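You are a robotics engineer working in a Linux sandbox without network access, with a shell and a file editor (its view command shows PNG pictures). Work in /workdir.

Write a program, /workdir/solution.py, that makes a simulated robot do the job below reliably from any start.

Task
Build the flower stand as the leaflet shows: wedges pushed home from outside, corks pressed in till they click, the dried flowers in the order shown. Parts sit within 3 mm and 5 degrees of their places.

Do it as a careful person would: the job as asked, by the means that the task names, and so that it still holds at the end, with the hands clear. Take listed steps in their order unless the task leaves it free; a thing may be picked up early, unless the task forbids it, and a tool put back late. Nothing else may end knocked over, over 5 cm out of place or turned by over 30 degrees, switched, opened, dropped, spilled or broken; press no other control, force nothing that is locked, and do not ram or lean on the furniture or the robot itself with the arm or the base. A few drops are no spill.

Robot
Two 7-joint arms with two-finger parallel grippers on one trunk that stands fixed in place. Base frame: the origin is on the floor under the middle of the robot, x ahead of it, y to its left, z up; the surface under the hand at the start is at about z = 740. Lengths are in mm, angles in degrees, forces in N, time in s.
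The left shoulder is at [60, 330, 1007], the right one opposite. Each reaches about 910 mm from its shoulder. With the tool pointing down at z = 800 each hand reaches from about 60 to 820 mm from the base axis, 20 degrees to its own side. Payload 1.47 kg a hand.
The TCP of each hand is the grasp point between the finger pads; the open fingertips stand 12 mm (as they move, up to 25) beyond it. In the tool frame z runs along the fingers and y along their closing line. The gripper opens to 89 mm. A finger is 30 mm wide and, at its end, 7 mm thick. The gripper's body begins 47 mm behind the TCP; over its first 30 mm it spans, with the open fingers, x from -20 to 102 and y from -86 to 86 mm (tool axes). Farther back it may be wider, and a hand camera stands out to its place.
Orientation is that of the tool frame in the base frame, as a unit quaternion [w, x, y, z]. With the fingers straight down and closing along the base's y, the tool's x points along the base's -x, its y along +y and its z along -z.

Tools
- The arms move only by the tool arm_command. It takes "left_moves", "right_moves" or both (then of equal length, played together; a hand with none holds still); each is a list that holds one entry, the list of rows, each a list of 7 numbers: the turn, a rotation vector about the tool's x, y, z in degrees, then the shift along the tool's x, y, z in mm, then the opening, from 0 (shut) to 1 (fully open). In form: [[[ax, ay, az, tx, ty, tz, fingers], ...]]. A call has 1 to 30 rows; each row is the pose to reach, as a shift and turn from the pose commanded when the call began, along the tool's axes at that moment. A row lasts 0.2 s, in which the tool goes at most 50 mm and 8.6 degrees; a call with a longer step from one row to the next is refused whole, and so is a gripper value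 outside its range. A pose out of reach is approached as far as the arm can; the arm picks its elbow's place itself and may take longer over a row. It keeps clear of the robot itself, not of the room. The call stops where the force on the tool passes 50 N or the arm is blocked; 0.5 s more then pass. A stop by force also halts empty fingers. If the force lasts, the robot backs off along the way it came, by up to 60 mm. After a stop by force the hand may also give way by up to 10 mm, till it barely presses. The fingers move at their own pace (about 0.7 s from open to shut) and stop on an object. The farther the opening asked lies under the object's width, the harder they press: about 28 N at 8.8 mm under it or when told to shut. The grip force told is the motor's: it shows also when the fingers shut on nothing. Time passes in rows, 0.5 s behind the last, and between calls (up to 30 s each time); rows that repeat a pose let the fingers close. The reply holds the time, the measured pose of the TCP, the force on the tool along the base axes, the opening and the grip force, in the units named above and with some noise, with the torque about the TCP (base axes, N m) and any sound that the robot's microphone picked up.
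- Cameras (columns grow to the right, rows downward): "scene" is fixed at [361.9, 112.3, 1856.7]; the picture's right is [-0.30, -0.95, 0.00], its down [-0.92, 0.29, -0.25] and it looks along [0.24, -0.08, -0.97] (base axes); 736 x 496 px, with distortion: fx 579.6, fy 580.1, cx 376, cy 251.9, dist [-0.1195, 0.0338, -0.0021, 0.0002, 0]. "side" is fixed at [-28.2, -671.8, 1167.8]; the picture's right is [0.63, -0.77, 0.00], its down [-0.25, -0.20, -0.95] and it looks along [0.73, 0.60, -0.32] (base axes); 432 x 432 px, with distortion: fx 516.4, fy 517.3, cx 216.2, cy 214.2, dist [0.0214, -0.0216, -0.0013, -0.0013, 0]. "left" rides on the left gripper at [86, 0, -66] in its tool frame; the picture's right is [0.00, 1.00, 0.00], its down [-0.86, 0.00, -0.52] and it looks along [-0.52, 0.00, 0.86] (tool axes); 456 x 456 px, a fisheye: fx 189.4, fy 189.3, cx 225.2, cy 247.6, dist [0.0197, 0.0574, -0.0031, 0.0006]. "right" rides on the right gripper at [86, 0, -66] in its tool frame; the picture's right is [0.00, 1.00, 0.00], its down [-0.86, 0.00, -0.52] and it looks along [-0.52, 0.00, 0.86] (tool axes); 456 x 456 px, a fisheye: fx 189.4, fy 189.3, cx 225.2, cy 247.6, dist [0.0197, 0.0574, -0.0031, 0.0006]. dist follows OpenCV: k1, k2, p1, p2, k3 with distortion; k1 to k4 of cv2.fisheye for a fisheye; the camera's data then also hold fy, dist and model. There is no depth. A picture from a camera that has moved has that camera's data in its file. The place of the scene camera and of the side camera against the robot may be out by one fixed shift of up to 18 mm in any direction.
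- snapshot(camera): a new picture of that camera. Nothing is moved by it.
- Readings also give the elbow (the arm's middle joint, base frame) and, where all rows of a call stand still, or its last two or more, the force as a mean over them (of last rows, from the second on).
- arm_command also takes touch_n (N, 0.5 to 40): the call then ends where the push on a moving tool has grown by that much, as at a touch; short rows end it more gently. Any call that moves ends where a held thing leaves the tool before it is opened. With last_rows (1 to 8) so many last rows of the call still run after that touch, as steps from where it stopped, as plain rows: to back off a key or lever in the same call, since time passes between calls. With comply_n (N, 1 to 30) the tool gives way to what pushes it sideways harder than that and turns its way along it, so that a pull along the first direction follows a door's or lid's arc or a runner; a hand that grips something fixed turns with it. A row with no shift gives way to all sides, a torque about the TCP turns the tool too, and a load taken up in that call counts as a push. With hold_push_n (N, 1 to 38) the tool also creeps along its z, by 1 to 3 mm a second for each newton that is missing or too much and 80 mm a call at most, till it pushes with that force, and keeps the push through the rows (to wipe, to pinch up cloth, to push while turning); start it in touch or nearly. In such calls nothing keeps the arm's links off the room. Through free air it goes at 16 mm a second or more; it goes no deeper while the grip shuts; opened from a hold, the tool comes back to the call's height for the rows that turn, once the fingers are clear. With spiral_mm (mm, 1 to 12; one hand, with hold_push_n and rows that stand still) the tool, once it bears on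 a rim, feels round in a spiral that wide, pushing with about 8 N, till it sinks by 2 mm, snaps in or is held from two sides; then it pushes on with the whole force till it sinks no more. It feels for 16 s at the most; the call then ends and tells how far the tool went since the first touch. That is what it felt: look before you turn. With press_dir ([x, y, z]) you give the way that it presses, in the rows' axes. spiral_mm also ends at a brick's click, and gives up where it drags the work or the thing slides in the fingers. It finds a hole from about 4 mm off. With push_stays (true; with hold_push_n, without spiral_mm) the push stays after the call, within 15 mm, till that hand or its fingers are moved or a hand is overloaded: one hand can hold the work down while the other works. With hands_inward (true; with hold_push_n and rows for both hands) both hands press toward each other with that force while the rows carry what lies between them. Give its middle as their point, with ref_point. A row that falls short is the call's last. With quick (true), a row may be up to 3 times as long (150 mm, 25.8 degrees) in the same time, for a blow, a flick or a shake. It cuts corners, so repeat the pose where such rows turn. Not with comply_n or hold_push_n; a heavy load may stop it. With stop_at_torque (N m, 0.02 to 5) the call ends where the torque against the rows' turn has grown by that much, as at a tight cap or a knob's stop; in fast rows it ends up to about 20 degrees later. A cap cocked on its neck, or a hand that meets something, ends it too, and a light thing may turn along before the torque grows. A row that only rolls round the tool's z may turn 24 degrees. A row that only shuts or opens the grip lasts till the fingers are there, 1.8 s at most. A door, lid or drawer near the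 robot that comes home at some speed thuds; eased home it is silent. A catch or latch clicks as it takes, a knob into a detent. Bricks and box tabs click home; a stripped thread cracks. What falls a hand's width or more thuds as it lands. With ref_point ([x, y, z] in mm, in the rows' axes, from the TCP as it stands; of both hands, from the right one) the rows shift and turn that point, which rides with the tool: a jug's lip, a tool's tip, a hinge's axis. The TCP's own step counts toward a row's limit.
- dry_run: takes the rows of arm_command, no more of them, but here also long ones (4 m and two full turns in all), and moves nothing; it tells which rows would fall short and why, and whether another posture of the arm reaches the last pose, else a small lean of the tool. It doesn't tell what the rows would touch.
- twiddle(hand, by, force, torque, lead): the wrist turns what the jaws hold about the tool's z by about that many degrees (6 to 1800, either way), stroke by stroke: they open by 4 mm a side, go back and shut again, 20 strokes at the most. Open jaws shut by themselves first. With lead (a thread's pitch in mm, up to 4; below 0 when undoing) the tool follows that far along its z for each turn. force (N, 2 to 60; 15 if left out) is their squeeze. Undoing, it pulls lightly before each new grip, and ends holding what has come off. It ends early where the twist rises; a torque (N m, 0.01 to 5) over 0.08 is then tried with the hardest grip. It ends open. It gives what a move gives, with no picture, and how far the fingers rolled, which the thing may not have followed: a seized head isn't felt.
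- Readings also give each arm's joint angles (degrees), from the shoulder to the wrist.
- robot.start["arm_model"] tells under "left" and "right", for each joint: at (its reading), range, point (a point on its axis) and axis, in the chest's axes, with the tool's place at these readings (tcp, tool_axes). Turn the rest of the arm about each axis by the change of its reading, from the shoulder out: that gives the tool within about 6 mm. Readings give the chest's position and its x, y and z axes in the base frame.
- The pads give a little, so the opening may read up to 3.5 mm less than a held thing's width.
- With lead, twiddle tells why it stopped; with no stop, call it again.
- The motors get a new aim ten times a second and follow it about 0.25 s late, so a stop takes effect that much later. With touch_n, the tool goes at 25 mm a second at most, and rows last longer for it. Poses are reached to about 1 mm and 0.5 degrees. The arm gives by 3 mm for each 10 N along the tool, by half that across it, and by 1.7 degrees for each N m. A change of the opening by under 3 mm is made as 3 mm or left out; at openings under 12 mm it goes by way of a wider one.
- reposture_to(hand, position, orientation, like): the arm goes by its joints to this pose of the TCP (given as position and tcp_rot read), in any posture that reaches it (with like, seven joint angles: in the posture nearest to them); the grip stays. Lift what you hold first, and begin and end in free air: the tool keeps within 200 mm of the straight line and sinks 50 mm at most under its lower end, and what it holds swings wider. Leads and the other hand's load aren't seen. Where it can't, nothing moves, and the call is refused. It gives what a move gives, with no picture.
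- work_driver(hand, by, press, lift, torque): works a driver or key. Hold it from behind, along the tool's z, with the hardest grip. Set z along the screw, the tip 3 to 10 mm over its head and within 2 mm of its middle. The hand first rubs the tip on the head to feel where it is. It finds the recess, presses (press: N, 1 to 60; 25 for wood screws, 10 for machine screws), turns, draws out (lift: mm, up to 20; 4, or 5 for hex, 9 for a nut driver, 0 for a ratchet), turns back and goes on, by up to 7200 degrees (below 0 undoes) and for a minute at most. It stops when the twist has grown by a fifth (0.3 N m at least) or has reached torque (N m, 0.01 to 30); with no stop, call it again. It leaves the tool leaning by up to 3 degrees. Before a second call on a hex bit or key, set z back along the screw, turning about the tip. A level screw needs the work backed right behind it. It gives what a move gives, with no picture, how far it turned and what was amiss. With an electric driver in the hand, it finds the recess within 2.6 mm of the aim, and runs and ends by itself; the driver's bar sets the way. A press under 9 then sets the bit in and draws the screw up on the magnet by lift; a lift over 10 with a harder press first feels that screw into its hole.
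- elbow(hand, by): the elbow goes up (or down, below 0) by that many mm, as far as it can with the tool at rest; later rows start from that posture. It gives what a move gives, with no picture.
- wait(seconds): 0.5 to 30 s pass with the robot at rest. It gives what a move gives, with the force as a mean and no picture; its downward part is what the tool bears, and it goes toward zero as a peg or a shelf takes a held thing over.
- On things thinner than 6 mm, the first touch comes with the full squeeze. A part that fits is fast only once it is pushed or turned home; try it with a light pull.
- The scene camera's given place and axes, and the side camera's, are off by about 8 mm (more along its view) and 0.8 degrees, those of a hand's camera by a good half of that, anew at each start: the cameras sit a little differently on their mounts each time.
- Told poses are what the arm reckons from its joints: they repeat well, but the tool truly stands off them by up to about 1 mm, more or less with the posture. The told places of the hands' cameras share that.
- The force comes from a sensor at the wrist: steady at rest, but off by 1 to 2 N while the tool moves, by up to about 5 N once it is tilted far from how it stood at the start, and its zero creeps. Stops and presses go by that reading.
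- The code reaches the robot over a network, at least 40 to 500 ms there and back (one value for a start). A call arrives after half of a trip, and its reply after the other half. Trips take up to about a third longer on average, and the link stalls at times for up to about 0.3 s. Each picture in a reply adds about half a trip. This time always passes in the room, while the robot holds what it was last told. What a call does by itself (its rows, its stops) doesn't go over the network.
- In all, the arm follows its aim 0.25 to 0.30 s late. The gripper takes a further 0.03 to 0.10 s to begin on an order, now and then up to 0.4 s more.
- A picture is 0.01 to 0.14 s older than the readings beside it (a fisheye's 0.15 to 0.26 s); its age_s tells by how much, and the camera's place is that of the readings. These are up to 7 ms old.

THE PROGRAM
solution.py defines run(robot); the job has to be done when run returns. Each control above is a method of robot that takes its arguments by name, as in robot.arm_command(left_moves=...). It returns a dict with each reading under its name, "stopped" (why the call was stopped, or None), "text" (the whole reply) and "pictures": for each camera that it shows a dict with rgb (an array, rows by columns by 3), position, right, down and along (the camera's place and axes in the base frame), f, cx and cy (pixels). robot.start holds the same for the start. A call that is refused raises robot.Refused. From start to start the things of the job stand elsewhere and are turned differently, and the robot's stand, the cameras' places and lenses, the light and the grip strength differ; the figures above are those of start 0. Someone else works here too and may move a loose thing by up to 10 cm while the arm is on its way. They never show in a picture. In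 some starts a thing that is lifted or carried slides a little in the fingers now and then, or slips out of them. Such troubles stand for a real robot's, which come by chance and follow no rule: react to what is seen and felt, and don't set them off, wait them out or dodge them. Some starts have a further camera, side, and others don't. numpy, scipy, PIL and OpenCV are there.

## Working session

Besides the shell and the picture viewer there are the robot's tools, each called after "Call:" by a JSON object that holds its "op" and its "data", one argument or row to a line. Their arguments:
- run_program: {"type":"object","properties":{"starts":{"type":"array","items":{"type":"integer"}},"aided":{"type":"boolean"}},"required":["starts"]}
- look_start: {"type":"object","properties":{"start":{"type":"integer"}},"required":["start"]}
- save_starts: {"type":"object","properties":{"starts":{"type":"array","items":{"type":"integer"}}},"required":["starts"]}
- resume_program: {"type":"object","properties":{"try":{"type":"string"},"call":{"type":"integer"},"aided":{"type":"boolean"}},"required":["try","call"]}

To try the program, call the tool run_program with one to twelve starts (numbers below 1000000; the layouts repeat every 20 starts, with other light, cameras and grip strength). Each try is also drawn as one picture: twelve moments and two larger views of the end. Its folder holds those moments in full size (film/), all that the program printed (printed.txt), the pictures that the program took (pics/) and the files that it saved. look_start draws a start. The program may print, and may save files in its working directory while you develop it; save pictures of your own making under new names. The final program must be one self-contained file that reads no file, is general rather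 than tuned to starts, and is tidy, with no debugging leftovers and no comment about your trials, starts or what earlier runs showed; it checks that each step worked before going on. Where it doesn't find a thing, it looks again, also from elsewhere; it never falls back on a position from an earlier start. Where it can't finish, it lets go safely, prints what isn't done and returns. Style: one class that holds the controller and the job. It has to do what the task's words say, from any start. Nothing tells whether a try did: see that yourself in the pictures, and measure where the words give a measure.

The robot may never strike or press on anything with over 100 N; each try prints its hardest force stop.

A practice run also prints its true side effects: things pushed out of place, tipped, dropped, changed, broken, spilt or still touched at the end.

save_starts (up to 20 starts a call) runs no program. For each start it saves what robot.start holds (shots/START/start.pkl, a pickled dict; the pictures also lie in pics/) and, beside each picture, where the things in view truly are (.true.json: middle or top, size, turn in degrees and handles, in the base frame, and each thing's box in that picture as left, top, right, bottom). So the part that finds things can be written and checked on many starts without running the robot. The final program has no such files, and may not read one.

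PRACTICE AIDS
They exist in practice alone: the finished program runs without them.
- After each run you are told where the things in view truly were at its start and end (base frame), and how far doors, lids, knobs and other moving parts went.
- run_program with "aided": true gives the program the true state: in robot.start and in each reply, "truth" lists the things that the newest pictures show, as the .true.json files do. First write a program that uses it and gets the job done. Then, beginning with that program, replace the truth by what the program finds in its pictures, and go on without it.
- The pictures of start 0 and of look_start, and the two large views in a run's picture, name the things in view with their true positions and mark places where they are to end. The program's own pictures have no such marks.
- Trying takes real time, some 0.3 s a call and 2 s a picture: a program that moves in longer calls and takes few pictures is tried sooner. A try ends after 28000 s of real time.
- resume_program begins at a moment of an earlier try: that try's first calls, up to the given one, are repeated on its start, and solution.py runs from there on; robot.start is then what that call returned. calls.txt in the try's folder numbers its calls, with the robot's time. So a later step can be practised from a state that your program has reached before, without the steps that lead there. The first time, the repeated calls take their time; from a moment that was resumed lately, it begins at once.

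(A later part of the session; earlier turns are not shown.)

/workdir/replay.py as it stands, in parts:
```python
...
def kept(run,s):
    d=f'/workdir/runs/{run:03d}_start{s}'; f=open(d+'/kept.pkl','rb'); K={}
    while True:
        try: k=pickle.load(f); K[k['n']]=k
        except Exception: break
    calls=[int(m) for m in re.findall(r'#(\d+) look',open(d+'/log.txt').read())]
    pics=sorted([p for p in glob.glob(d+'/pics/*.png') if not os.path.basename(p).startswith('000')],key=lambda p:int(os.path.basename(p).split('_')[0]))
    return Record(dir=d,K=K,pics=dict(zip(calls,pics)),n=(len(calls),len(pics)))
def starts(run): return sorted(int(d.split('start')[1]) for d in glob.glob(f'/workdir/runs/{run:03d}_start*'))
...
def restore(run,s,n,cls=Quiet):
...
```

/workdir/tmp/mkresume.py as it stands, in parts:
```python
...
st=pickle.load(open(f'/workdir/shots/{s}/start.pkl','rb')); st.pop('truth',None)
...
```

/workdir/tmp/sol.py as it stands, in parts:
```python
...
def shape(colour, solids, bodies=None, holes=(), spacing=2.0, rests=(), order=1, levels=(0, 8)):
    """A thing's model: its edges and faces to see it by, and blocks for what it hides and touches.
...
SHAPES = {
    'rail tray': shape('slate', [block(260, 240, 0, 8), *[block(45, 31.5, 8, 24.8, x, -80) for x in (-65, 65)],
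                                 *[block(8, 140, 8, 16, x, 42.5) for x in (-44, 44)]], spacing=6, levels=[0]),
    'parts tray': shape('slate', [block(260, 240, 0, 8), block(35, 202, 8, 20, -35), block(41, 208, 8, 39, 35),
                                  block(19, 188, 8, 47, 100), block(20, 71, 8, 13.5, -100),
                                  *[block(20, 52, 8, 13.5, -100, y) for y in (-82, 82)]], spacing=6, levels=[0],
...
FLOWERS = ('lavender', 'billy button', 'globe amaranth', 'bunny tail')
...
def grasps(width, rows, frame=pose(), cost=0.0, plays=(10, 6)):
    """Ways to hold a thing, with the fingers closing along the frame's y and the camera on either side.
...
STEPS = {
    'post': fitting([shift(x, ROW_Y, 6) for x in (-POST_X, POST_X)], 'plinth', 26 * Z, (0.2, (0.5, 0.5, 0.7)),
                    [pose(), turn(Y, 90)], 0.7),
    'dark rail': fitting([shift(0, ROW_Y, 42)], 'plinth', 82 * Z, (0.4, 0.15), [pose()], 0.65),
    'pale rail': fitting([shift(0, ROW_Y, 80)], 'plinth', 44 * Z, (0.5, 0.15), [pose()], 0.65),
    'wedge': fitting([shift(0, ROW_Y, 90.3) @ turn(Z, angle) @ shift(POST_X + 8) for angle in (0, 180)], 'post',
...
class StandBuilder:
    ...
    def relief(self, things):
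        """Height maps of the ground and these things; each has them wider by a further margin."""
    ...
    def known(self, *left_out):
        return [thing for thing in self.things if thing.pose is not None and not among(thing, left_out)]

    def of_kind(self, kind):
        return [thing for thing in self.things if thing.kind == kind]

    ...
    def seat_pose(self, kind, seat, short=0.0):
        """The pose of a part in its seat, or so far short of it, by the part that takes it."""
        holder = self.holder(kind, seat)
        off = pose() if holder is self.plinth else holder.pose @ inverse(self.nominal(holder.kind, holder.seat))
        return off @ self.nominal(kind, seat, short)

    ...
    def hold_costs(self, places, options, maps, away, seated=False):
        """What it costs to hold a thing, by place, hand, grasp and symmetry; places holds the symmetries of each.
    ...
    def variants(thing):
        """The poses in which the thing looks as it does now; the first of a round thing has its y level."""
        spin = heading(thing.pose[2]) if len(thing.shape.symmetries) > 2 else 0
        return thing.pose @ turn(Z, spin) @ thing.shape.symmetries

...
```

```bash
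cd /workdir; cat src/25_init.py; cat src/32_move.py; cat src/52_track.py
```

```text
class StandBuilder:
    """The controller of both arms, and the job. A RuntimeError stands for a setback from which it goes on."""

    def __init__(self, robot):
        self.robot, self.state, self.random = robot, robot.start, np.random.default_rng(0)
        self.arms = {hand: self.read_arm(hand) for hand in HANDS}
        self.openings = dict.fromkeys(HANDS, WIDEST)
        self.mounts, self.rays, self.whites, self.edge, self.breadth = {}, {}, {}, 0.0, []
        self.things = [Record(kind=kind, shape=SHAPES[kind], pose=None, level=True, clear=False, last=None, was=None,
                              seat=None, short=0, home=False, misses=0) for kind in KIT]
        self.plinth, self.load, self.clicked, self.jolted = self.things[0], None, False, []
        self.sure, self.surveys, self.setbacks, self.giving_up = 0.4, 0, 0, False


    # ------------------------------------------------------------ moving

    def tool(self, hand):
        axes = Rotation.from_quat(np.roll(self.state[hand + '_tcp_rot'], -1)).as_matrix()
        return pose(self.state[hand + '_position'], axes)

    def joints(self, hand):
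        return np.array(self.state[hand + '_joint angles'])

    def width(self, hand):
        return self.state[hand + '_grip_width']

    def force(self, hand):
        return np.array(self.state[hand + '_wrist_force'])

    def torque(self, hand):
        return np.array(self.state[hand + '_wrist_torque'])

    def command(self, control, **arguments):
        """Makes a call that moves the robot, and follows what the hand holds."""
        self.state = control(**arguments)
        self.after_call(control, arguments)  #DBG
        self.clicked |= any(sound in str(self.state.get('heard')) for sound in ('snap', 'click'))
        if self.load:
            hand, thing = self.load.hand, self.load.thing
            if 'left the tool' in (self.state['stopped'] or ''):
                self.state = {**self.robot.wait(seconds=1), 'stopped': self.state['stopped']}
            thing.pose = self.tool(hand) @ inverse(self.load.grasp.pose)
            if self.width(hand) < 1.4:
                self.load = None
                self.lose(thing)
                raise RuntimeError(f'the {thing.kind} slipped out of the fingers')
            if self.width(hand) < self.load.grasp.least - 1:
                self.load.grasp.least, self.load.handicap = 0, 60
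                raise RuntimeError(f'the {thing.kind} has turned in the fingers')

    def go(self, hand, *goals, pace=44.0, **options):
        """Moves the tool straight from goal to goal, by so many mm a row; returns how far it ends from the last."""
        steps, last = [], self.tool(hand)
        for goal in goals:
            count = int(max(apart(last, goal) / pace, norm(turn_between(last, goal)) / 7.8)) + 1
            steps, last = steps + [blend(last, goal, (k + 1) / count) for k in range(count)], goal
        steps += [last] * (len(steps) > 1 and not options)
        for some in np.array_split(steps, (len(steps) + 25) // 26):
            start = self.tool(hand)
            rows = [[*turn_between(start, step), *(inverse(start) @ step)[:3, 3], self.openings[hand] / WIDEST]
                    for step in some]
            self.command(self.robot.arm_command, **{hand + '_moves': [np.round(rows, 3).tolist()]}, **options)
            if self.state['stopped'] or apart(self.tool(hand), some[-1]) > 5:
                break
        return apart(self.tool(hand), last)

    def grip(self, hand, opening):
        self.openings[hand] = opening
        self.go(hand, self.tool(hand))

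    def feel(self, hand, force, *goals):
        """Goes slowly from goal to goal till the tool meets something; returns how far it ends from the last."""
        return self.go(hand, *goals, pace=5, touch_n=force)

    def push_down(self, hand, force, aside=np.zeros(3), **options):
        tool = self.tool(hand)
        self.go(hand, *[moved(tool, aside * share) for share in (0.4, 0.8, 1, 1)], hold_push_n=force,
                press_dir=(-tool[2, :3]).round(4).tolist(), **options)

    def ground(self):
        """A height map of the table, the leaflet and the arms' mounts, with room for whatever stands beside the kit."""
        x, y = (np.arange(size) + corner for size, corner in zip(MAP_SIZE, MAP_CORNER))
        leaflet = max(self.edge, 400) + EDGE_TO_LEAFLET
        slope = TABLE + 1.7 * (x - leaflet)
        ahead = np.select([x < 175, x < self.edge - 3, x < leaflet + 35], [TABLE, 0, TABLE], slope)
        beside = np.select([y < min(self.breadth, default=-500) - 100, y > max([395, *self.breadth]) + 200],
                           [TABLE + 60, 2000], 0)
        heights = np.maximum(ahead[:, None].astype(np.float32), beside.astype(np.float32))
        for hand in HANDS:
            cv2.circle(heights, (self.shoulder(hand)[:2] - MAP_CORNER)[::-1].astype(int).tolist(), 115, 1090, -1)
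        return heights.ravel()

    def relief(self, things):
        """Height maps of the ground and these things; each has them wider by a further margin."""
        heights = self.ground()
        for thing in things:
            points = carry(thing.pose, thing.shape.cloud).astype(np.float32)
            np.maximum.at(heights, cells(points), points[:, 2])
        maps = [cv2.morphologyEx(heights.reshape(MAP_SIZE), cv2.MORPH_CLOSE, np.ones((3, 3)))]
        for size in (3, 5, 7, 13):
            maps.append(cv2.dilate(maps[-1], cv2.getStructuringElement(cv2.MORPH_ELLIPSE, (size, size))))
        return maps

    @staticmethod
    def headroom(heights, poses, cloud):
        """For each pose, how far the cloud stays above the height map."""
        points = carry_all(np.asarray(poses, np.float32), cloud)
        return (points[..., 2] - heights.ravel()[cells(points)]).min(1)

    def arm_room(self, heights, hand, joints):
        """For each posture, how far the wrist and the forearm, which bows out to one side, stay above the heights."""
        _, _, axes, points = self.forward(hand, joints)
        elbows, wrists, outward = points[:, [3]], points[:, [5]], axes[:, [5]] * (1 if hand == 'left' else -1)
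        points = np.concatenate([wrists + share * (elbows - wrists) + bow * outward + ARM_GIRTH
                                 for share, bow in FOREARM], 1)
        return (points[..., 2] - heights.ravel()[cells(points)]).min(1)

    def bulk(self, hand):
        """Points on the gripper and on what it holds, in the tool's frame."""
        loaded = self.load and self.load.hand == hand
        widths = round(self.width(hand)), round(self.width(hand) if loaded else self.openings[hand])
        cloud = gripper_cloud(max(widths), min(widths))
        if loaded:
            cloud = np.r_[cloud, carry(inverse(self.load.grasp.pose), self.load.thing.shape.cloud[::5])]
        return cloud.astype(np.float32)

    def obstacles(self):
        return self.known(self.load.thing) if self.load else self.known()

    def safe_height(self):
        """The height to keep above while things stand in unknown places."""
        heights = [thing.shape.corners[:, 2].max() + 25 for thing in self.things if thing.pose is None]
        return TABLE + max(heights, default=0)

    def nearness(self, hand, joints):
        """For each posture of this arm, how far it is from the other arm."""
        bones = []
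        for side, angles in ((hand, joints), (other_hand(hand), self.joints(other_hand(hand))[None])):
            frame, tcp, _, points = self.forward(side, angles)
            camera = tcp + frame @ (95, 0, -60)
            chain = np.stack([points[:, 3], points[:, 5], tcp - 200 * frame[..., 2], tcp, camera], 1)
            bones.append(np.concatenate([chain[:, 1:] + share * (chain[:, :-1] - chain[:, 1:])
                                         for share in (0, 0.33, 0.67)], 1))
        return norm(bones[0][:, :, None] - bones[1][0]).min((1, 2))

    def ascent(self, hand, start, joints):
        """Poses and postures straight above this one; higher up they draw in where the arm is too short."""
        inward = unit((self.shoulder(hand) - start[:3, 3]) * (1, 1, 0))
        poses, postures, pulls = [start], [joints], np.array([0, 8, 16, 28])
        for step in range(12):
            options = [moved(poses[-1], 25 * Z + pull * inward) for pull in pulls]
            found, strain = self.postures(hand, options, postures[-1])
            best = np.argmin(strain + (0.1 if step > 1 else 2) * pulls)
            if np.isinf(strain[best]) or poses[-1][2, 3] > 1150:
                break
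            poses, postures = poses + [options[best]], postures + [found[best]]
        return np.array(poses), np.array(postures)

    def over_table(self, hand, poses, postures):
        """Bends a way so that the load keeps off the table's edge, where it would fall down if it slipped."""
        if not self.load or self.load.hand != hand:
            return poses, postures
        spots = carry_all(poses @ inverse(self.load.grasp.pose), self.load.thing.shape.middle[None])[:, 0]
        bent, from_ends = poses.copy(), np.minimum(norm(spots - spots[0]), norm(spots - spots[-1]))
        bent[:, 0, 3] += np.clip(self.edge + 90 - spots[:, 0], 0, from_ends)
        joints, strain = self.postures(hand, bent, postures)
        return (bent, joints) if strain.max() < np.inf else (poses, postures)

    def route(self, hand, goal, by_rows):
        """The way to a pose: up, across as low as is clear, and down; by rows if no joint has to swing far."""
        (joints,), (strain,) = self.postures(hand, [goal])
        if np.isinf(strain):
            raise RuntimeError('a pose is out of reach')
        ups, leaving = self.ascent(hand, self.tool(hand), self.joints(hand))
        downs, coming = self.ascent(hand, goal, joints)
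        heights, cloud, routes = self.relief(self.obstacles())[-1], self.bulk(hand), []
        cramped = self.headroom(heights, ups, cloud).min() < 0
        lowest = [carry_all(poses, cloud)[..., 2].min(1) for poses in (ups, downs)]
        for level in self.safe_height() + np.arange(0, 400, 15):
            up, down = (min(np.searchsorted(low, level), len(low) - 1) for low in lowest)
            postures, change = np.linspace(leaving[up], coming[down], 41), np.abs(coming[down] - leaving[up])
            across = self.tool_poses(hand, postures)
            across[:, :3, 3] += np.linspace((ups[up] - across[0])[:3, 3], (downs[down] - across[-1])[:3, 3], 41)
            ways = (across, postures), self.over_table(hand, across, postures)
            room = min(min(self.headroom(heights, poses, cloud).min(), self.arm_room(heights, hand, angles).min() + 10)
                       for poses, angles in ways)
            across, postures = ways[1]
            plain = by_rows and postures[:, 5].min() > 15 and change[2] < 25 and change[4] < 70 and abs(joints[6]) < 160
            routes.append(Record(room=room, plain=plain, up=ups[:up + 1], across=across, down=downs[down::-1],
                                 postures=np.r_[postures, coming[:down]], cramped=cramped))
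            if room > (15 if plain else 35):
                break
        return max(routes, key=lambda route: route.room)

    def follow(self, hand, *goals):
        """Goes by rows through free air; returns whether the hand got there, and backs off if it met something."""
        if not goals or self.go(hand, *goals) < 4:
            return True
        if 'force' in (self.state['stopped'] or '') or norm(self.force(hand)) > 8:
            self.go(hand, moved(self.tool(hand), 40 * Z), pace=15)
            raise RuntimeError('the hand met something on its way')
        return False

    def swing(self, hand, poses, postures):
        """Goes through these poses by the joints, in pieces that are nearly straight; by rows where that is refused."""
        points = poses[:, :3, 3]
        stray = norm(points - np.linspace(points[0], points[-1], len(points))).max()
        marks = np.linspace(0, len(poses) - 1, 2 + int(np.sqrt(stray / (15 if self.load else 35)))).astype(int)
        for first, last in zip(marks, marks[1:]):
            try:
                self.command(self.robot.reposture_to, hand=hand, position=points[last].tolist(),
                             orientation=np.roll(Rotation.from_matrix(poses[last, :3, :3]).as_quat(), 1).tolist(),
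                             like=postures[last].tolist())
            except self.robot.Refused:
                self.log('REFUSED', hand, points[first].round(), points[last].round(), self.joints(hand).round(), postures[last].round(), len(marks) - 1)  #DBG
                self.follow(hand, *thin_out(poses[first:last + 1]))
            if apart(self.tool(hand), poses[last]) > 15:
                break

    def travel(self, hand, goal, by_rows=True):
        """Takes the hand to a pose in free air; where things stand close, it rises before the fingers open wider."""
        route = self.route(hand, goal, by_rows)
        if goal is not AT_EASE[hand]:
            if route.room < 0:
                self.rest(hand)
                raise RuntimeError('there is no clear way')
            if self.nearness(hand, route.postures).min() < ARMS_APART:
                self.rest(other_hand(hand))
        if route.cramped and self.openings[hand] > self.width(hand) + 4:
            opening, self.openings[hand] = self.openings[hand], max(self.width(hand), 0)
            self.follow(hand, *thin_out(route.up))
            self.openings[hand], route.up = opening, route.up[-1:]
        up, across, down = map(thin_out, (route.up, route.across, route.down))
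        if route.plain:
            if not self.follow(hand, *up, route.up[-1], *across, route.down[0], *down, goal):
                self.travel(hand, goal, False)
            return
        if not self.follow(hand, *up or route.up):
            self.swing(hand, route.up[-1:], route.postures[:1])
        self.swing(hand, route.across, route.postures)
        if apart(self.tool(hand), route.down[0]) > 5 or not self.follow(hand, *down):
            raise RuntimeError('the hand did not get there')

    def rest(self, hand):
        if apart(self.tool(hand), AT_EASE[hand]) > 20:
            self.travel(hand, AT_EASE[hand])

    def lose(self, thing):
        thing.last, thing.was = self.middle(thing), thing.pose
        thing.pose, thing.seat, thing.clear = None, None, False

    def look(self, hand):
        picture = self.robot.snapshot(camera=hand)['pictures'][hand]
        return self.take_view(hand, picture)

    def look_from(self, hand, tool):
        self.travel(hand, tool)
        return self.look(hand)

    def survey(self):
        """Looks over the whole table with both hands for all that is lost, each time from other places."""
        if self.surveys == 6:
            self.setbacks = np.inf
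            raise RuntimeError(', '.join(thing.kind for thing in self.things if thing.pose is None) + ' not found')
        self.surveys += 1
        views = [self.take_view(hand, picture) for hand, picture in self.state.get('pictures', {}).items()
                 if hand in HANDS]
        for hand, side in zip(HANDS, (1, -1)):
            self.openings[hand] = WIDEST
            scatter = (self.surveys > 1) * self.random.uniform(-50, 50, SURVEY_ROUND.shape) * (1, 1, 0)
            for offset in SURVEY_ROUND * (1, side, 1) + scatter:
                tool = tool_pose(SURVEYED[hand] + offset, heading(-offset), 6) @ shift(-86, 0, 66)
                if self.postures(hand, [tool])[1][0] < np.inf:
                    views.append(self.look_from(hand, tool))
        self.keep('survey', views)  #DBG
        if self.plinth.pose is None and not self.stand()[1:]:
            self.calibrate(views)
        self.recheck(views)
        self.find_lost(views, np.zeros(3), np.inf)
        for thing in self.things:
            if thing.pose is None and 'tray' in thing.kind:
                thing.pose = thing.was
        self.breadth += [y for thing in self.known() for y in carry(thing.pose, thing.shape.corners)[:, 1]]
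        self.note_seats()
        self.report('survey', self.things)  #DBG

    def follow_tray(self, tray, views):
        """Fits a tray anew, for it may have been pushed, and with it what lies on it; one pushed far is lost."""
        found, corners = Record(**vars(tray)), tray.shape.corners
        free = freedom([found], tray.pose, (6, 6, 0.05), (0.02, 0.02, 2))
        borne = self.agreement(self.fit([found], views, [free], SHADE_STAGES, self.known(tray)), [found])
        self.log('tray', tray.kind, np.round([borne], 2), (found.pose - tray.pose)[:3, 3].round(1))  #DBG
        if borne < 0.2 and self.surveys < 3:
            self.lose(tray)
        elif borne > 0.35 and norm(carry(found.pose, corners) - carry(tray.pose, corners)).max() > 3.5:
            to_tray = inverse(tray.pose)
            for thing in self.known(*self.stand()):
                if np.abs(carry(to_tray, self.middle(thing))[:2]).max() < 120:
                    thing.pose = found.pose @ to_tray @ thing.pose

    def recheck(self, views):
        """Loses those things that the views show not to be where they were."""
        for thing in self.obstacles():
            if not among(thing, self.stand()) and self.fill(thing, views) < -0.2:
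                self.log('gone', thing.kind, self.fill(thing, views))  #DBG
                self.lose(thing)

    def inspect(self, sought):
        """Looks closely, from three sides, at the place where a thing was lost, for it and for others lost near by."""
        place, sought.last = sought.last, None
        place[2] = min(place[2], max(TABLE, self.relief(self.obstacles())[-1].ravel()[cells(place)]) + 30)
        hand, tools = self.vantages(HANDS, place, 3)
        views = [self.look_from(hand, tool) for tool in tools]
        self.keep('inspect', views, place=place)  #DBG
        for tray in self.known():
            if 'tray' in tray.kind and norm(self.middle(tray) - place) < 200:
                self.follow_tray(tray, views)
        self.recheck(views)
        lost = [thing for thing in self.things if thing.pose is None and thing.kind not in FLAT_THINGS]
        near = [thing for thing in lost
                if thing is sought or thing.last is not None and norm((thing.last - place)[:2]) < 140]
        self.find_lost(views, place, 140, [thing.kind for thing in near])
        for thing in lost:
            thing.clear = thing.pose is not None and norm(self.middle(thing) - place) < 60
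            if thing.pose is not None or thing.last is not None and norm((thing.last - place)[:2]) < 60:
                thing.last = None
        self.note_seats()
        self.report('inspect', lost)  #DBG

    def confirm(self, thing, view):
        """Fits a thing anew just before it is taken, and makes sure that it still is where it was."""
        before, others = thing.pose, self.known(thing)
        if thing.level:
            free = freedom([thing], pose(self.middle(thing)), (2.5, 2.5, 0.3), (0.03, 0.03, 3))
        elif thing.kind in FLOWERS:
            free = freedom([thing], thing.pose @ shift(z=25), 0.7, (1, 1, 0.1))
        else:
            free = freedom([thing], pose(self.middle(thing)), 1, 1)
        self.keep('confirm', [view], thing=thing)  #DBG
        samples = self.fit([thing], [view], [free], STAGES if thing.shape.colour != 'slate' else FINE_STAGES, others)
        thing.edges, thing.fill = self.agreement(samples, [thing]), self.fill(thing, [view])
        self.log('confirm', thing.kind, 'edges %.2f fill %.2f moved %.1f' % (thing.edges, thing.fill, apart(before, thing.pose)))  #DBG
        self.report('confirm', [thing])  #DBG
        faint = thing.clear or thing.kind == 'tube'
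        doubtful = thing.edges < (0.35 if not faint else 0.3 if thing.fill < -0.1 else 0.18)
        if doubtful or norm(carry(before, thing.shape.middle) - self.middle(thing)) > 4:
            self.lose(thing)
            self.recheck([view])
            raise RuntimeError(f'the {thing.kind} is not where it was')

    # ------------------------------------------------------------ keeping track of the stand

    def nominal(self, kind, seat, short=0.0):
        """The pose of a part in its seat, or so far short of it, by the plinth alone."""
        return self.plinth.pose @ STEPS[kind].seats[seat] @ pose(short * unit(STEPS[kind].entry))

    def holder(self, kind, seat):
        """The part of the stand that takes a part in this seat."""
        return min([thing for thing in self.stand() if thing.kind == STEPS[kind].into] or [self.plinth],
                   key=lambda thing: apart(thing.pose, self.nominal(kind, seat)))

    def seat_pose(self, kind, seat, short=0.0):
        """The pose of a part in its seat, or so far short of it, by the part that takes it."""
        holder = self.holder(kind, seat)
        off = pose() if holder is self.plinth else holder.pose @ inverse(self.nominal(holder.kind, holder.seat))
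        return off @ self.nominal(kind, seat, short)

    def free_seats(self, kind):
        taken = [thing.seat for thing in self.of_kind(kind)]
        return [seat for seat in range(len(STEPS[kind].seats)) if seat not in taken]

    @staticmethod
    def sits(thing, off):
        """Whether a thing that stands off a seat so is in it; a wedge may droop, with just its tip in the slot."""
        if thing.kind == 'wedge':
            return (np.abs(carry(off, (-24, 0, 3.5)) - (-17, 0, 5)) < (13, 5, 8)).all() and off.diagonal().min() > 0.9
        slack = 9 if thing.kind in ('tube', *FLOWERS) else 4.5
        return norm(carry(off, thing.shape.middle) - thing.shape.middle) < slack and off[2, 2] > 0.99

    def note_seats(self):
        """Counts those things to the stand that were found in a seat."""
        for thing in self.obstacles():
            if thing.kind in STEPS and thing.seat is None and self.plinth.pose is not None:
                for seat in self.free_seats(thing.kind):
                    off = inverse(self.nominal(thing.kind, seat)) @ thing.pose
                    if self.sits(thing, off):
                        thing.seat, thing.pose = seat, self.nominal(thing.kind, seat)
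                        if thing.kind == 'wedge':
                            thing.short, thing.home = max(0, off[0, 3]), thing.home and off[0, 3] < 2

    def fit_stand(self, place, views, stages, taken=None):
        """Fits the stand to the views from this pose of the plinth, and with it the load if it is taken so."""
        parts, before = self.stand(), [thing.pose for thing in self.things]
        self.plinth.pose = pose((*place[:2, 3], TABLE)) @ turn(Z, heading(place[:, 0]))
        for thing in parts[1:]:
            thing.pose = self.nominal(thing.kind, thing.seat, thing.short)
        freedoms = [freedom(parts, self.plinth.pose, (4, 4, 0.5), (0.15, 0.15, 3))]
        freedoms += [freedom([thing], thing.pose, *STEPS[thing.kind].slack) for thing in parts[1:]]
        freedoms += [freedom([view], None, 0.7, 0.15) for view in views[1:]]
        if taken is not None:
            thing, tool = self.load.thing, self.tool(self.load.hand)
            thing.pose, parts = tool @ inverse(taken), parts + [thing]
            freedoms.append(freedom([thing], tool @ shift(z=15), (0.6, 0.4, 0.6), (0.3, 0.5, 0.3)))
        samples = self.fit(parts, views, freedoms, stages, self.known(*parts))
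        result = Record(score=self.agreement(samples, parts), parts=parts, poses=[thing.pose for thing in parts],
                        edges=[self.agreement(samples, [thing]) for thing in parts], taken=taken,
                        seen=[sum(edges.trust.sum() for edges in samples if edges.thing is thing) for thing in parts])
        for thing, old in zip(self.things, before):
            thing.pose = old
        return result

    def search_stand(self, views):
        """The pose of the plinth, some way from where it was, in which the whole stand best matches the views."""
        parts, poses = self.stand()[:7], self.plinth.pose[None]
        for view in views:
            self.cover(view, [])
        for size, count in ((70, 1500), (25, 100), (10, 50), (4, 50)):
            steps = size * self.random.normal(size=(count * len(poses), 3))
            poses = np.repeat(poses, count, 0) @ motions(steps * (1, 1, 0), steps * (0, 0, 0.4))
            gains = sum(self.silhouette(thing.shape, poses @ inverse(self.plinth.pose) @ thing.pose, views, 2)[0]
                        for thing in parts)
            poses = poses[np.argsort(-gains)[:6]]
        return poses[0]

    def slid_grasp(self, views, stages):
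        """How the load sits in the hand if it is free to have slid and swung between the fingers."""
        thing, tool = Record(**vars(self.load.thing)), self.tool(self.load.hand)
        free = freedom([thing], tool @ shift(z=15), (4, 0.4, 4), (0.4, 8, 0.4))
        self.fit([thing], views, [free], stages, self.obstacles())
        return inverse(thing.pose) @ tool

    def sight(self, views, *guesses):
        """Finds the stand, and what a hand holds, precisely; returns whether enough of the stand was in view."""
        self.keep('sight', views, guesses=guesses)  #DBG
        start, taken = self.plinth.pose, self.load.taken if self.load else None
        fits = [self.fit_stand(place, views, FINE_STAGES, taken) for place in (start, *guesses)]
        if self.load and sum(fits[0].seen[:-1]) < (20 if guesses else 60):
            self.log('sight skipped', round(sum(fits[0].seen[:-1])))  #DBG
            return False
        for searching in (False, True):
            best = max(fits, key=lambda fit: fit.score)
            if not searching or best.score < 0.4:
                place = self.fit_stand(self.search_stand(views) if searching else start, views, WIDE_STAGES).poses[0]
                fits.append(self.fit_stand(place, views, FINE_STAGES, taken))
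                fits[-1].score -= 0.01 + 5 / (sum(fits[-1].seen) + 5)
        best = max(fits, key=lambda fit: fit.score)
        for by_one_hole in LOOK_ALIKES['rail'] * (not self.free_seats('dark rail')):
            fits.append(self.fit_stand(best.poses[0] @ by_one_hole, views, FINE_STAGES, taken))
            fits[-1].score -= 0.02 + 5 / (sum(fits[-1].seen) + 5)
        best = max(fits, key=lambda fit: fit.score)
        if self.load and self.load.thing.kind not in FLOWERS:
            slid = max((self.fit_stand(best.poses[0], views, FINE_STAGES, self.slid_grasp(views, stages))
                        for stages in (WIDE_STAGES, SHADE_STAGES)), key=lambda fit: fit.edges[-1])
            self.log('slid', '%.2f %.2f' % (best.edges[-1], slid.edges[-1]), (slid.poses[-1] - best.poses[-1])[:3, 3].round(1), turn_between(best.poses[-1], slid.poses[-1]).round(1))  #DBG
            plain = slid.seen[-1] > (50 if self.load.thing.kind == 'post' else 15)
            if plain and slid.edges[-1] > best.edges[-1] + (0.1 if self.load.missed else 0.2):
                best = slid
        self.log('sight', ' '.join('%.2f' % fit.score for fit in fits), 'SLID' * (best.taken is not taken), 'moved %.1f' % apart(start, best.poses[0]), ' '.join('%s %.2f/%d' % (thing.kind[:4], e, n) for thing, e, n in zip(best.parts, best.edges, best.seen)))  #DBG
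        if best.score < 0.25:
            raise RuntimeError('the stand is not to be made out')
        for thing, place, edges, seen in zip(best.parts, best.poses, best.edges, best.seen):
            thing.pose, thing.edges, thing.seen = place, edges, seen
        if self.load:
            self.load.grasp.pose, self.load.taken = inverse(best.poses[-1]) @ self.tool(self.load.hand), best.taken
        self.report('sight', [best.parts[0], best.parts[-1]])  #DBG
        return True

    def is_missing(self, thing, views, closely):
        """Whether the views speak against a part being in its seat; glass is too faint there to tell."""
        if thing.kind in FLOWERS:
            free = freedom([thing], thing.pose, *STEPS[thing.kind].slack)
            thing.edges = self.agreement(self.fit([thing], views, [free], STAGES, self.known(thing)), [thing])
        fill = self.fill(thing, views)
        if thing.kind == 'tube' or not closely:
            return thing.kind != 'tube' and fill < -0.45 and thing.edges < 0.2
        return (thing.edges < 0.3 and fill < -0.1 or thing.edges < 0.47 and fill < -0.45
                or thing.kind == 'post' and thing.edges < 0.18 and thing.seen > 25)

    def check_seated(self, things, views):
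        """Makes sure that these parts are to be seen in their seats, unless a closer look has just shown that."""
        self.sight(views)
        missing = [thing for thing in things if self.is_missing(thing, views, len(things) == 1) and not thing.clear]
        self.log('check', ' '.join('%s %.2f/%.2f' % (thing.kind[:4], thing.edges, self.fill(thing, views)) for thing in things))  #DBG
        for thing in things:
            thing.clear = False
        for thing in missing:
            self.lose(thing)
        if missing:
            raise RuntimeError(f'the {missing[0].kind} is not in its seat')
```

```bash
cd /workdir; tail -40 runs/019_start157/solution.py | cut -c1-220; ls tmp/*.py | tr '\n' ' '; for d in runs/02[01]*; do echo $d $(stat -c '%y' $d/solution.py $d/printed.txt| cut -c12-19) $(wc -l < $d/calls.txt) $(ls $d/pics | wc -l); done; head -3 runs/020_start162/calls.txt | cut -c1-200
```

```text
                word += ' ERR[%.1f %.1f %.1f y%.0f t%.0f]' % (*(centre - t['centre']), (heading(thing.pose[:, 0]) - t['yaw'] + n / 2) % n - n / 2 if n > 20 and tilt < 45 else 0, tilt - t['tilt'])
            words.append(word)
        self.log(' ', tag, ' | '.join(words))


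def run(robot):
    StandBuilder(robot).build()



BLOB = 'eJyUXHkg1Gv3T0WLyNamZJdE2aMUUb6Vkp3IMrYZ2zAz9iUklVJSFC0KJbQpoRVJtlLSIpTsFaVIVLbfOd9Rt/ve+3vve/vj9vE851nO9jnnmdGNmBjGmCBrxTlhwgSWL4Xpy+AIY0yUtZpC/uzt4+PizJhkaDUZfvR1CfRlTLYqmQjQzctlhZjiUsXpni6uvvY+3iw3Xzdv+goxG1V1


def run(robot):
    import pickle, zlib, base64, traceback
    def back(x):
        if isinstance(x, tuple): return np.array(x[1])
        if isinstance(x, dict): return {a: back(b) for a, b in x.items()}
        if isinstance(x, list): return [back(a) for a in x]
        return x
    k = back(pickle.loads(zlib.decompress(base64.b64decode(BLOB))))
    for h in HANDS:
        k['start']['pictures'][h]['rgb'] = np.zeros((456, 456, 3), np.uint8)
    class Proxy:
        start = k['start']
        def __getattr__(self, name): return getattr(robot, name)
    b = StandBuilder(Proxy())
    b.state = robot.wait(seconds=0.5)
    b.mounts, b.whites, b.edge, b.breadth, b.openings, b.surveys = k['mounts'], k['whites'], k['edge'], k['breadth'], k['openings'], 1
    for t, o in zip(b.things, k['things']): vars(t).update(o)
    end, step = b.state['time'] + 260, b.next_step
    def limited():
        if b.state['time'] > end or b.setbacks > 10:
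            b.setbacks = np.inf
            raise RuntimeError('debug time limit')
        return step()
    b.next_step = limited
    exec("b.grip('right', 35); w = b.of_kind('wedge'); w = [t for t in w if t.seat is None][0]; b.let_go('right', 47.6); w.misses += 1; b.lose(w); b.setbacks = 3")
    b.build()
    print('t', b.state['time'], 'setbacks', open('log.txt').read().count('SETBACK'))
tmp/a.py tmp/att.py tmp/base.py tmp/cal1.py tmp/cal2.py tmp/cl.py tmp/col.py tmp/cork.py tmp/cs.py tmp/d6.py tmp/d7.py tmp/det.py tmp/devmod.py tmp/e.py tmp/e1.py tmp/e2.py tmp/e3.py tmp/e4.py tmp/e5.py tmp/e6.py tmp/e7.py tmp/e8.py tmp/ed.py tmp/edge.py tmp/edge2.py tmp/edge3.py tmp/end.py tmp/end2.py tmp/entry.py tmp/ev.py tmp/fin.py tmp/final_a.py tmp/final_now.py tmp/fing.py tmp/fing2.py tmp/fing3.py tmp/fing4.py tmp/fing5.py tmp/fing6.py tmp/fix1.py tmp/fix2.py tmp/fix3.py tmp/fix4.py tmp/fixw.py tmp/fl.py tmp/geo.py tmp/geo2.py tmp/geo3.py tmp/gt.py tmp/j1.py tmp/kin.py tmp/leaf.py tmp/lint.py tmp/mkresume.py tmp/mkw2.py tmp/mkworld.py tmp/mnt.py tmp/mockphys.py tmp/moves.py tmp/pg.py tmp/prior.py tmp/ref.py tmp/rep.py tmp/sg.py tmp/sgc.py tmp/sgf.py tmp/sl2.py tmp/slides.py tmp/sol.py tmp/src_costs.py tmp/t.py tmp/t1.py tmp/t10.py tmp/t11.py tmp/t12.py tmp/t13.py tmp/t14.py tmp/t15.py tmp/t16.py tmp/t17.py tmp/t18.py tmp/t19.py tmp/t2.py tmp/t20.py tmp/t21.py tmp/t22.py tmp/t23.py tmp/t24.py tmp/t25.py tmp/t26.py tmp/t27.py tmp/t28.py tmp/t29.py tmp/t3.py tmp/t30.py tmp/t31.py tmp/t32.py tmp/t33.py tmp/t34.py tmp/t35.py tmp/t36.py tmp/t37.py tmp/t4.py tmp/t40.py tmp/t41.py tmp/t42.py tmp/t43.py tmp/t44.py tmp/t45.py tmp/t46.py tmp/t47.py tmp/t48.py tmp/t49.py tmp/t5.py tmp/t50.py tmp/t6.py tmp/t7.py tmp/t8.py tmp/t9.py tmp/top.py tmp/tr.py tmp/v.py tmp/v1.py tmp/v2.py tmp/v3.py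 tmp/v4.py tmp/v5.py tmp/v6.py tmp/v7.py tmp/v8.py tmp/w0.py tmp/wall.py tmp/wcreep.py tmp/wg.py tmp/why.py tmp/wo.py tmp/wtruth.py runs/020_start162 19:15:32 20:09:16 406 204
runs/020_start164 19:15:35 20:23:37 463 226
runs/020_start165 19:14:01 20:44:56 645 292
runs/020_start166 19:14:02 20:31:03 558 250
runs/020_start167 19:14:46 20:59:06 664 328
runs/020_start169 19:15:29 20:35:19 555 304
runs/020_start172 19:15:33 20:47:14 633 302
runs/020_start175 19:14:46 21:05:59 738 362
runs/020_start176 19:14:48 20:27:25 515 242
runs/020_start177 19:14:02 20:19:42 504 252
runs/020_start178 19:14:44 20:25:07 503 242
runs/020_start179 19:13:58 20:19:31 476 234
runs/021_start200 21:32:05 23:04:18 553 268
runs/021_start201 21:32:05 23:01:38 562 270
runs/021_start202 21:30:39 22:42:08 538 256
runs/021_start203 21:31:20 22:55:24 545 258
runs/021_start204 21:32:06 22:44:38 457 220
runs/021_start205 21:30:41 23:04:46 591 278
runs/021_start206 21:30:39 22:53:59 536 244
runs/021_start207 21:31:17 23:01:27 609 300
runs/021_start208 21:31:19 22:45:35 491 228
runs/021_start209 21:32:04 23:16:51 646 304
runs/021_start210 21:30:41 22:48:09 464 236
runs/021_start211 21:31:17 22:42:57 465 226
1 3.3 s arm_command
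2 3.5 s snapshot
3 6.7 s arm_command
```

```bash
cd /workdir; cat tmp/mkresume.py; grep -n "def gripper_cloud" -B32 -A25 src/*.py | cut -d- -f3- | cut -c1-170; cat > tmp/t51.py <<'E'
from replay import *
import sys
runs=[int(x) for x in sys.argv[1:]]
for run in runs:
  for s in starts(run):
    R=kept(run,s); last={}
    for n,k in R.K.items():
        if k['load'] : continue
        seated=[o['kind'] for o in k['things'] if o['seat'] is not None]
        if seated.count('cork')<4: continue
        nxt=[f for f in FLOWERS if f not in seated]
        if nxt and nxt[0] not in last: last[nxt[0]]=n
    out=[]
    for f,n in last.items():
        if f not in FLOWERS[1:3]: continue
        b,v,k=restore(run,s,n)
        t=b.of_kind(f)[0]
        if t.pose is None: continue
        cs=[]
        maps=b.relief(b.known(t)); goals=np.array([b.seat_pose(f,0)@t.shape.symmetries])
        for lean in (90,87,84,75):
            neck=SHAPES[f].neck; u=(90-lean)/15
            op=grasps(3,[(lean,-10+u,neck-2.5-2.5*u,-16,136.5+1.5*u-neck)],plays=[13])
            src=b.hold_costs(b.variants(t)[None],op,maps,60*Z)[0]; st=b.hold_costs(goals,op,maps,STEPS[f].entry,True)[0]
            tot=src.min(2)+st.min(2); h,g=np.unravel_index(tot.argmin(),tot.shape)
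            cs.append('%5.1f+%4.1f'%((src.min(2)[h,g],st.min(2)[h,g]) if tot.min()<np.inf else (src.min(),st.min())))
        out.append(f[:4]+' '+' '.join(cs))
    print(run,s,s%20,' | '.join(out),flush=True)
E
(./py tmp/t51.py 16 > tmp/a.txt 2>&1 &  sleep 2; ./py tmp/t51.py 20 > tmp/b.txt 2>&1; wait); cat tmp/a.txt tmp/b.txt
```

```text
"""mkresume.py run start keep seconds [python run before build] : a debug solution.py that goes on from a kept state"""
import sys,pickle,base64,zlib,numpy as np
sys.path.insert(0,'/workdir'); import build
run,s,n,secs=map(int,sys.argv[1:5]); pre=sys.argv[5] if len(sys.argv)>5 else 'pass'
f=open(f'/workdir/runs/{run:03d}_start{s}/kept.pkl','rb')
while True:
    k=pickle.load(f)
    if k['n']==n: break
st=pickle.load(open(f'/workdir/shots/{s}/start.pkl','rb')); st.pop('truth',None)
st['pictures']={h:{a:b for a,b in st['pictures'][h].items() if a!='rgb'} for h in ('left','right')}
def plain(x):
    if isinstance(x,np.ndarray): return ('ARR',x.tolist())
    if isinstance(x,np.generic): return x.item()
    if isinstance(x,dict): return {a:plain(b) for a,b in x.items()}
    if isinstance(x,(list,tuple)): return [plain(a) for a in x]
    return x
data=dict(start=st,**{a:k[a] for a in ('things','edge','breadth','mounts','whites','openings','load')})
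blob=base64.b64encode(zlib.compress(pickle.dumps(plain(data),2))).decode()
src=build.build(); src=src[:src.rindex('LIMIT = 1900')]
src+='''
BLOB = %r


def run(robot):
    import pickle, zlib, base64, traceback
    def back(x):
        if isinstance(x, tuple): return np.array(x[1])
        if isinstance(x, dict): return {a: back(b) for a, b in x.items()}
        if isinstance(x, list): return [back(a) for a in x]
        return x
    k = back(pickle.loads(zlib.decompress(base64.b64decode(BLOB))))
    for h in HANDS:
        k['start']['pictures'][h]['rgb'] = np.zeros((456, 456, 3), np.uint8)
    class Proxy:
        start = k['start']
        def __getattr__(self, name): return getattr(robot, name)
    b = StandBuilder(Proxy())
    b.state = robot.wait(seconds=0.5)
    b.mounts, b.whites, b.edge, b.breadth, b.openings, b.surveys = k['mounts'], k['whites'], k['edge'], k['breadth'], k['openings'], 1
    for t, o in zip(b.things, k['things']): vars(t).update(o)
    end, step = b.state['time'] + %d, b.next_step
    def limited():
        if b.state['time'] > end or b.setbacks > 10:
            b.setbacks = np.inf
            raise RuntimeError('debug time limit')
        return step()
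    b.next_step = limited
    exec(%r)
    b.build()
    print('t', b.state['time'], 'setbacks', open('log.txt').read().count('SETBACK'))
'''%(blob,secs,pre)
open('/workdir/solution.py','w').write(src)
JOINT_LIMITS = np.array([[-170, -110, -170, 24, -170, -85, -169], [170, 110, 170, 168, 170, 170, 169]])
EASY_JOINTS = np.array([[-120, -60, -70, 42, -95, 10, -150], [120, 75, 70, 150, 95, 130, 150]])
JOINT_WEIGHTS = np.array([0, 0, 1.2, 0, 0.5, 0, 0.02]) * 1e-4
WIDEST, STAND_OFF, ARMS_APART = 89.0, 60.0, 190.0
AT_EASE = {'left': tool_pose((260, 460, 1080), 215), 'right': tool_pose((260, -460, 1080), 145)}
SURVEYED = {'left': np.array([600.0, 280, 1030]), 'right': np.array([600.0, -280, 1030])}
SURVEY_ROUND = np.array([(-130, -220, 0), (80, -190, 0), (120, 0, 0), (70, 200, 0), (-130, 220, 0)])
CAMERA_AND_WRIST = [block(34, 34, -80, -44, x=94), block(40, 30, -80, -60, x=58), block(30, 44, -128, -82, x=-47),
                    rod(100, -270, -150)]
FOREARM = (0, 0), (0, 48), (0.15, 0), (0.15, 42), (0.3, 0), (0.3, 25), (0.5, 0), (0.75, 0), (1, 0)
ARM_GIRTH = np.array([(x, y, -np.sqrt(55 ** 2 - x * x - y * y)) for x in (-42, -21, 0, 21, 42)
                      for y in (-42, -21, 0, 21, 42) if abs(x) + abs(y) <= 42])
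OPEN_FINGERS = shape('black', [block(30, 8, -25, 9.7, y=y + 0.5) for y in (-48.6, 48.6)], spacing=1.5)
MAP_CORNER, MAP_SIZE = np.array([0, -800]), np.array([1000, 1600])


def fingertip(opening):
    """How far the fingertips stand beyond the TCP at this opening."""
    return np.sqrt(55 ** 2 - (opening / 2 - 9) ** 2) - 30


@lru_cache(maxsize=None)
def gripper_shape(opening):
    """Blocks for the finger plates and their ribs, then for the links and the body."""
    tip, half = fingertip(opening), opening / 2
    fingers = [(31, 7, tip - 42, tip, 3.5), (16, 7, tip - 42, tip - 6, 10.5), (32, 22, tip - 54, tip - 36, 12),
               (32, 38, -50, tip - 52, 19)]
    solids = [block(*sizes, y=side * (half + out)) for *sizes, out in fingers for side in (-1, 1)]
    return Record(solids=np.array([*solids, block(64, 106, -150, -47, x=7)]), middle=-50 * Z, radius=125.0)


@lru_cache(maxsize=None)
src/15_free.py:50:def gripper_cloud(opening, shut_to, coming=0.0):
    """Points on all that the gripper sweeps as it comes so far along its axis and shuts to that width."""
    solids = np.r_[gripper_shape(opening).solids, CAMERA_AND_WRIST] + [0, 0, -coming / 2, 0, 0, coming / 2, 0]
    fingers = np.r_[solids[:4], gripper_shape(shut_to).solids[:2]]
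    return np.r_[surface(fingers, 5.5), surface(solids[4:] + np.array([0, 0, 0, 3, 3, 3, 0]), 13)].astype(np.float32)


def cells(points):
    """Where the points fall in a flattened height map of square millimetres."""
    row, column = (np.clip(points[..., k] - MAP_CORNER[k], 0, MAP_SIZE[k] - 1).astype(np.int32) for k in (0, 1))
    return row * MAP_SIZE[1] + column
16 141 1 bill   5.3+ 5.8   5.1+ 5.5   5.0+ 4.0   3.9+ 3.9 | glob   4.1+46.5   3.9+22.5   3.7+ 4.6   3.4+ 3.7
16 143 3 bill   inf+ 4.7  39.4+13.0  38.1+ 9.5  28.5+ 1.7 | glob   6.7+ 4.6   4.5+15.9   2.2+ 5.9   1.9+ 1.6
16 145 5 bill   inf+ 4.0   inf+ 3.9   inf+ 3.2   inf+ 2.8 | glob   3.9+ 2.8   3.5+ 5.1   3.4+ 4.4   2.7+ 3.3
16 148 8 bill   6.0+ 7.6   5.4+ 7.1   3.0+ 4.2   2.7+ 3.7 | glob   6.2+22.9   4.9+10.8   4.4+ 7.0   3.5+ 3.3
16 149 9 bill   3.9+ 3.9   3.6+ 3.5   3.4+ 3.0   2.9+ 2.6 | glob   inf+ 3.0   inf+ 2.9   inf+ 2.2   inf+ 1.8
16 150 10 bill   5.4+ 4.7   5.2+ 4.5   4.2+ 3.5   3.7+ 3.1 | glob   5.4+32.7   5.0+29.6   4.3+ 5.6   3.8+ 3.9
16 151 11 bill   4.8+ 4.6   4.0+ 4.5   3.8+ 3.0   4.0+ 2.7 | glob   5.0+ 3.6   4.7+35.9   3.9+ 4.8   3.5+ 3.6
16 152 12 bill   inf+ 4.3   inf+ 4.2  32.4+13.0  27.9+ 3.7 | glob   3.0+ 4.3   2.8+22.5   2.7+ 3.8   2.4+ 2.1
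16 153 13 bill  11.1+ 4.0  10.4+22.7   3.2+ 7.0   2.8+ 4.0 | glob   2.5+ 4.1   2.4+16.1   2.3+ 2.4   1.9+ 1.7
16 154 14 bill   5.3+ 5.8   5.2+ 5.5   5.0+ 4.0   4.1+ 3.9 | glob   6.0+25.8   5.6+22.8   3.8+ 5.4   3.4+ 3.7
16 157 17 
16 160 0 bill   5.0+ 7.2   4.8+ 6.6   4.6+ 3.7   4.1+ 3.2 | glob   3.8+ 4.3   3.7+11.5   3.4+ 8.6   3.0+ 3.2
20 162 2 bill  28.4+51.6  27.4+24.1  19.3+20.1   5.1+ 4.5 | glob   4.1+ 4.4   3.9+32.2   2.5+ 2.8   2.1+ 2.0
20 164 4 bill   3.3+ 3.6   3.1+ 3.4   3.0+ 2.2   2.6+ 1.7 | glob   4.9+ 3.2   4.6+34.6   3.3+ 2.0   2.7+ 1.6
20 165 5 bill   inf+ 4.1   inf+ 4.0   0.9+ 2.6   0.9+ 3.0 | glob   3.8+59.7   3.6+ 9.1   3.5+ 4.0   2.7+ 3.1
20 166 6 bill   5.1+ 4.7   5.0+ 4.5   4.2+ 3.6   3.7+ 3.2 | glob   inf+ 3.7   inf+ 3.5   inf+ 2.1   inf+ 1.8
20 167 7 bill   3.2+ 3.5   3.1+ 3.2   2.9+ 2.3   2.6+ 2.0 | glob   3.5+ 3.5   3.3+ 3.4   3.1+ 2.0   2.6+ 1.6
20 169 9 
20 172 12 bill   inf+ 7.0  40.9+ 9.9  45.7+ 6.6  29.0+ 1.6 | glob   2.5+ 5.5   2.4+11.9   2.2+ 7.7   1.9+ 2.3
20 175 15 bill  35.5+ 5.6   3.5+ 8.3   3.3+ 2.8   2.8+ 1.7
20 176 16 bill   4.5+ 7.5   4.3+ 6.9   4.2+ 3.6   3.7+ 3.0 | glob   4.0+19.6   3.8+ 9.9   3.2+ 6.3   3.2+ 3.1
20 177 17 bill   5.3+ 4.5   4.3+ 4.3   4.1+ 3.4   3.6+ 3.0 | glob   4.1+ 3.3   3.7+34.9   3.5+ 4.6   2.8+ 3.4
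20 178 18 bill   5.0+ 4.3   4.3+ 4.1   4.1+ 3.4   3.5+ 3.0 | glob   3.9+60.1   3.6+27.7   3.4+ 4.0   2.7+ 3.1
20 179 19 bill   4.8+ 4.9   4.7+ 4.8   3.6+ 2.0   3.2+ 1.7 | glob   5.3+ 2.7   5.2+33.0   4.2+ 5.2   3.3+ 3.6
```

```bash
cd /workdir; cat > tmp/t52.py <<'E'
from replay import *
R=kept(20,178)
for n,k in R.K.items():
    seated=[o['kind'] for o in k['things'] if o['seat'] is not None]
    if seated.count('cork')==4: print(n,k['tag'],k['state']['time'],[v['call'] for v in k['views']],bool(k['load']),seated[14:])
k=R.K[max(R.K)]
for v in k['views'][:1]:
    for t in v['truth']:
        if 'stem' in t['name'] or 'cork' in t['name']: print(t)
E
./py tmp/t52.py; grep -n "PLAN" runs/020_start178/log.txt | tail -8; ls shots | tr '\n' ' '; tail -30 runs/021_start200/printed.txt | cut -c1-250
```

```text
70 sight 859.2 [381] False []
71 sight 865.1 [385] False []
72 confirm 885.8 [394] False []
73 sight 898.1 [400] True []
74 sight 906.6 [404] False ['wedge']
75 confirm 920.8 [413] False ['wedge']
76 sight 933.1 [419] True ['wedge']
77 sight 935.3 [421] True ['wedge']
78 sight 945.0 [426] False ['wedge', 'wedge']
79 confirm 950.8 [428] False ['wedge', 'wedge']
80 sight 970.4 [438] True ['wedge', 'wedge']
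81 sight 979.5 [442] False ['cork', 'wedge', 'wedge']
82 confirm 993.1 [445] False ['cork', 'wedge', 'wedge']
83 sight 1004.2 [451] True ['cork', 'wedge', 'wedge']
84 sight 1013.3 [455] False ['cork', 'cork', 'wedge', 'wedge']
85 confirm 1035.6 [460] False ['cork', 'cork', 'wedge', 'wedge']
86 sight 1049.7 [468] True ['cork', 'cork', 'wedge', 'wedge']
87 sight 1055.7 [473] True ['cork', 'cork', 'wedge', 'wedge']
88 sight 1069.5 [480] False ['cork', 'cork', 'wedge', 'wedge', 'sign']
89 sight 1083.5 [483] False ['cork', 'cork', 'wedge', 'wedge', 'sign']
90 sight 1098.1 [489] False ['cork', 'cork', 'wedge', 'wedge', 'sign']
91 sight 1122.2 [499, 501] False ['cork', 'cork', 'wedge', 'wedge', 'sign']
92 sight 1122.2 [499, 501] False ['cork', 'cork', 'wedge', 'wedge', 'sign']
{'name': 'lavender stem', 'centre': [525.0, 85.0, 848.0], 'size': [15.0, 14.0, 164.0], 'yaw': -57.0, 'tilt': 3, 'foot_top_z': [766.0, 930.0]}
{'name': 'billy button stem', 'centre': [554.0, 50.0, 837.0], 'size': [24.0, 23.0, 143.0], 'yaw': -2.0, 'tilt': 5, 'foot_top_z': [765.0, 910.0]}
{'name': 'globe amaranth stem', 'centre': [581.0, 17.0, 838.0], 'size': [21.0, 20.0, 144.0], 'yaw': -78.0, 'tilt': 6, 'foot_top_z': [765.0, 911.0]}
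{'name': 'bunny tail stem', 'centre': [611.0, -16.0, 844.0], 'size': [20.0, 19.0, 156.0], 'yaw': -58.0, 'tilt': 6, 'foot_top_z': [765.0, 923.0]}
646: 736.1 PLAN cork right seat 3 cost 2.3 grasp 0  [ 565. -354.  760.] 
686: 784.0 PLAN cork right seat 0 cost 1.9 grasp 6  [ 743. -403.  751.] 
725: 827.7 PLAN cork right seat 2 cost 10.5 grasp 4  [ 671. -140.  751.] 
765: 873.7 PLAN lavender right seat 0 cost 18.7 grasp 4  [ 702. -296.  890.] 
793: 906.6 PLAN billy button left seat 0 cost 7.9 grasp 2  [ 702. -184.  879.] 
831: 945.0 PLAN globe amaranth right seat 0 cost 6.9 grasp 3  [ 702. -352.  879.] 
860: 979.5 PLAN bunny tail right seat 0 cost 6.0 grasp 2  [ 702. -240.  886.] 
886:1013.3 PLAN sign left seat 0 cost 4.1 grasp 2  [ 499. -270.  763.] 
0 1 10 11 12 13 137 14 15 157 16 17 18 19 2 3 4 5 6 7 8 9 The flower stand is built.
```

Call:
{"op": "save_starts", "data": {
  "starts": [178]
}}

```text
shots/178: start.pkl, pics/000_scene.true.json, pics/000_right.true.json, pics/000_left.true.json, pics/000_side.true.json
```

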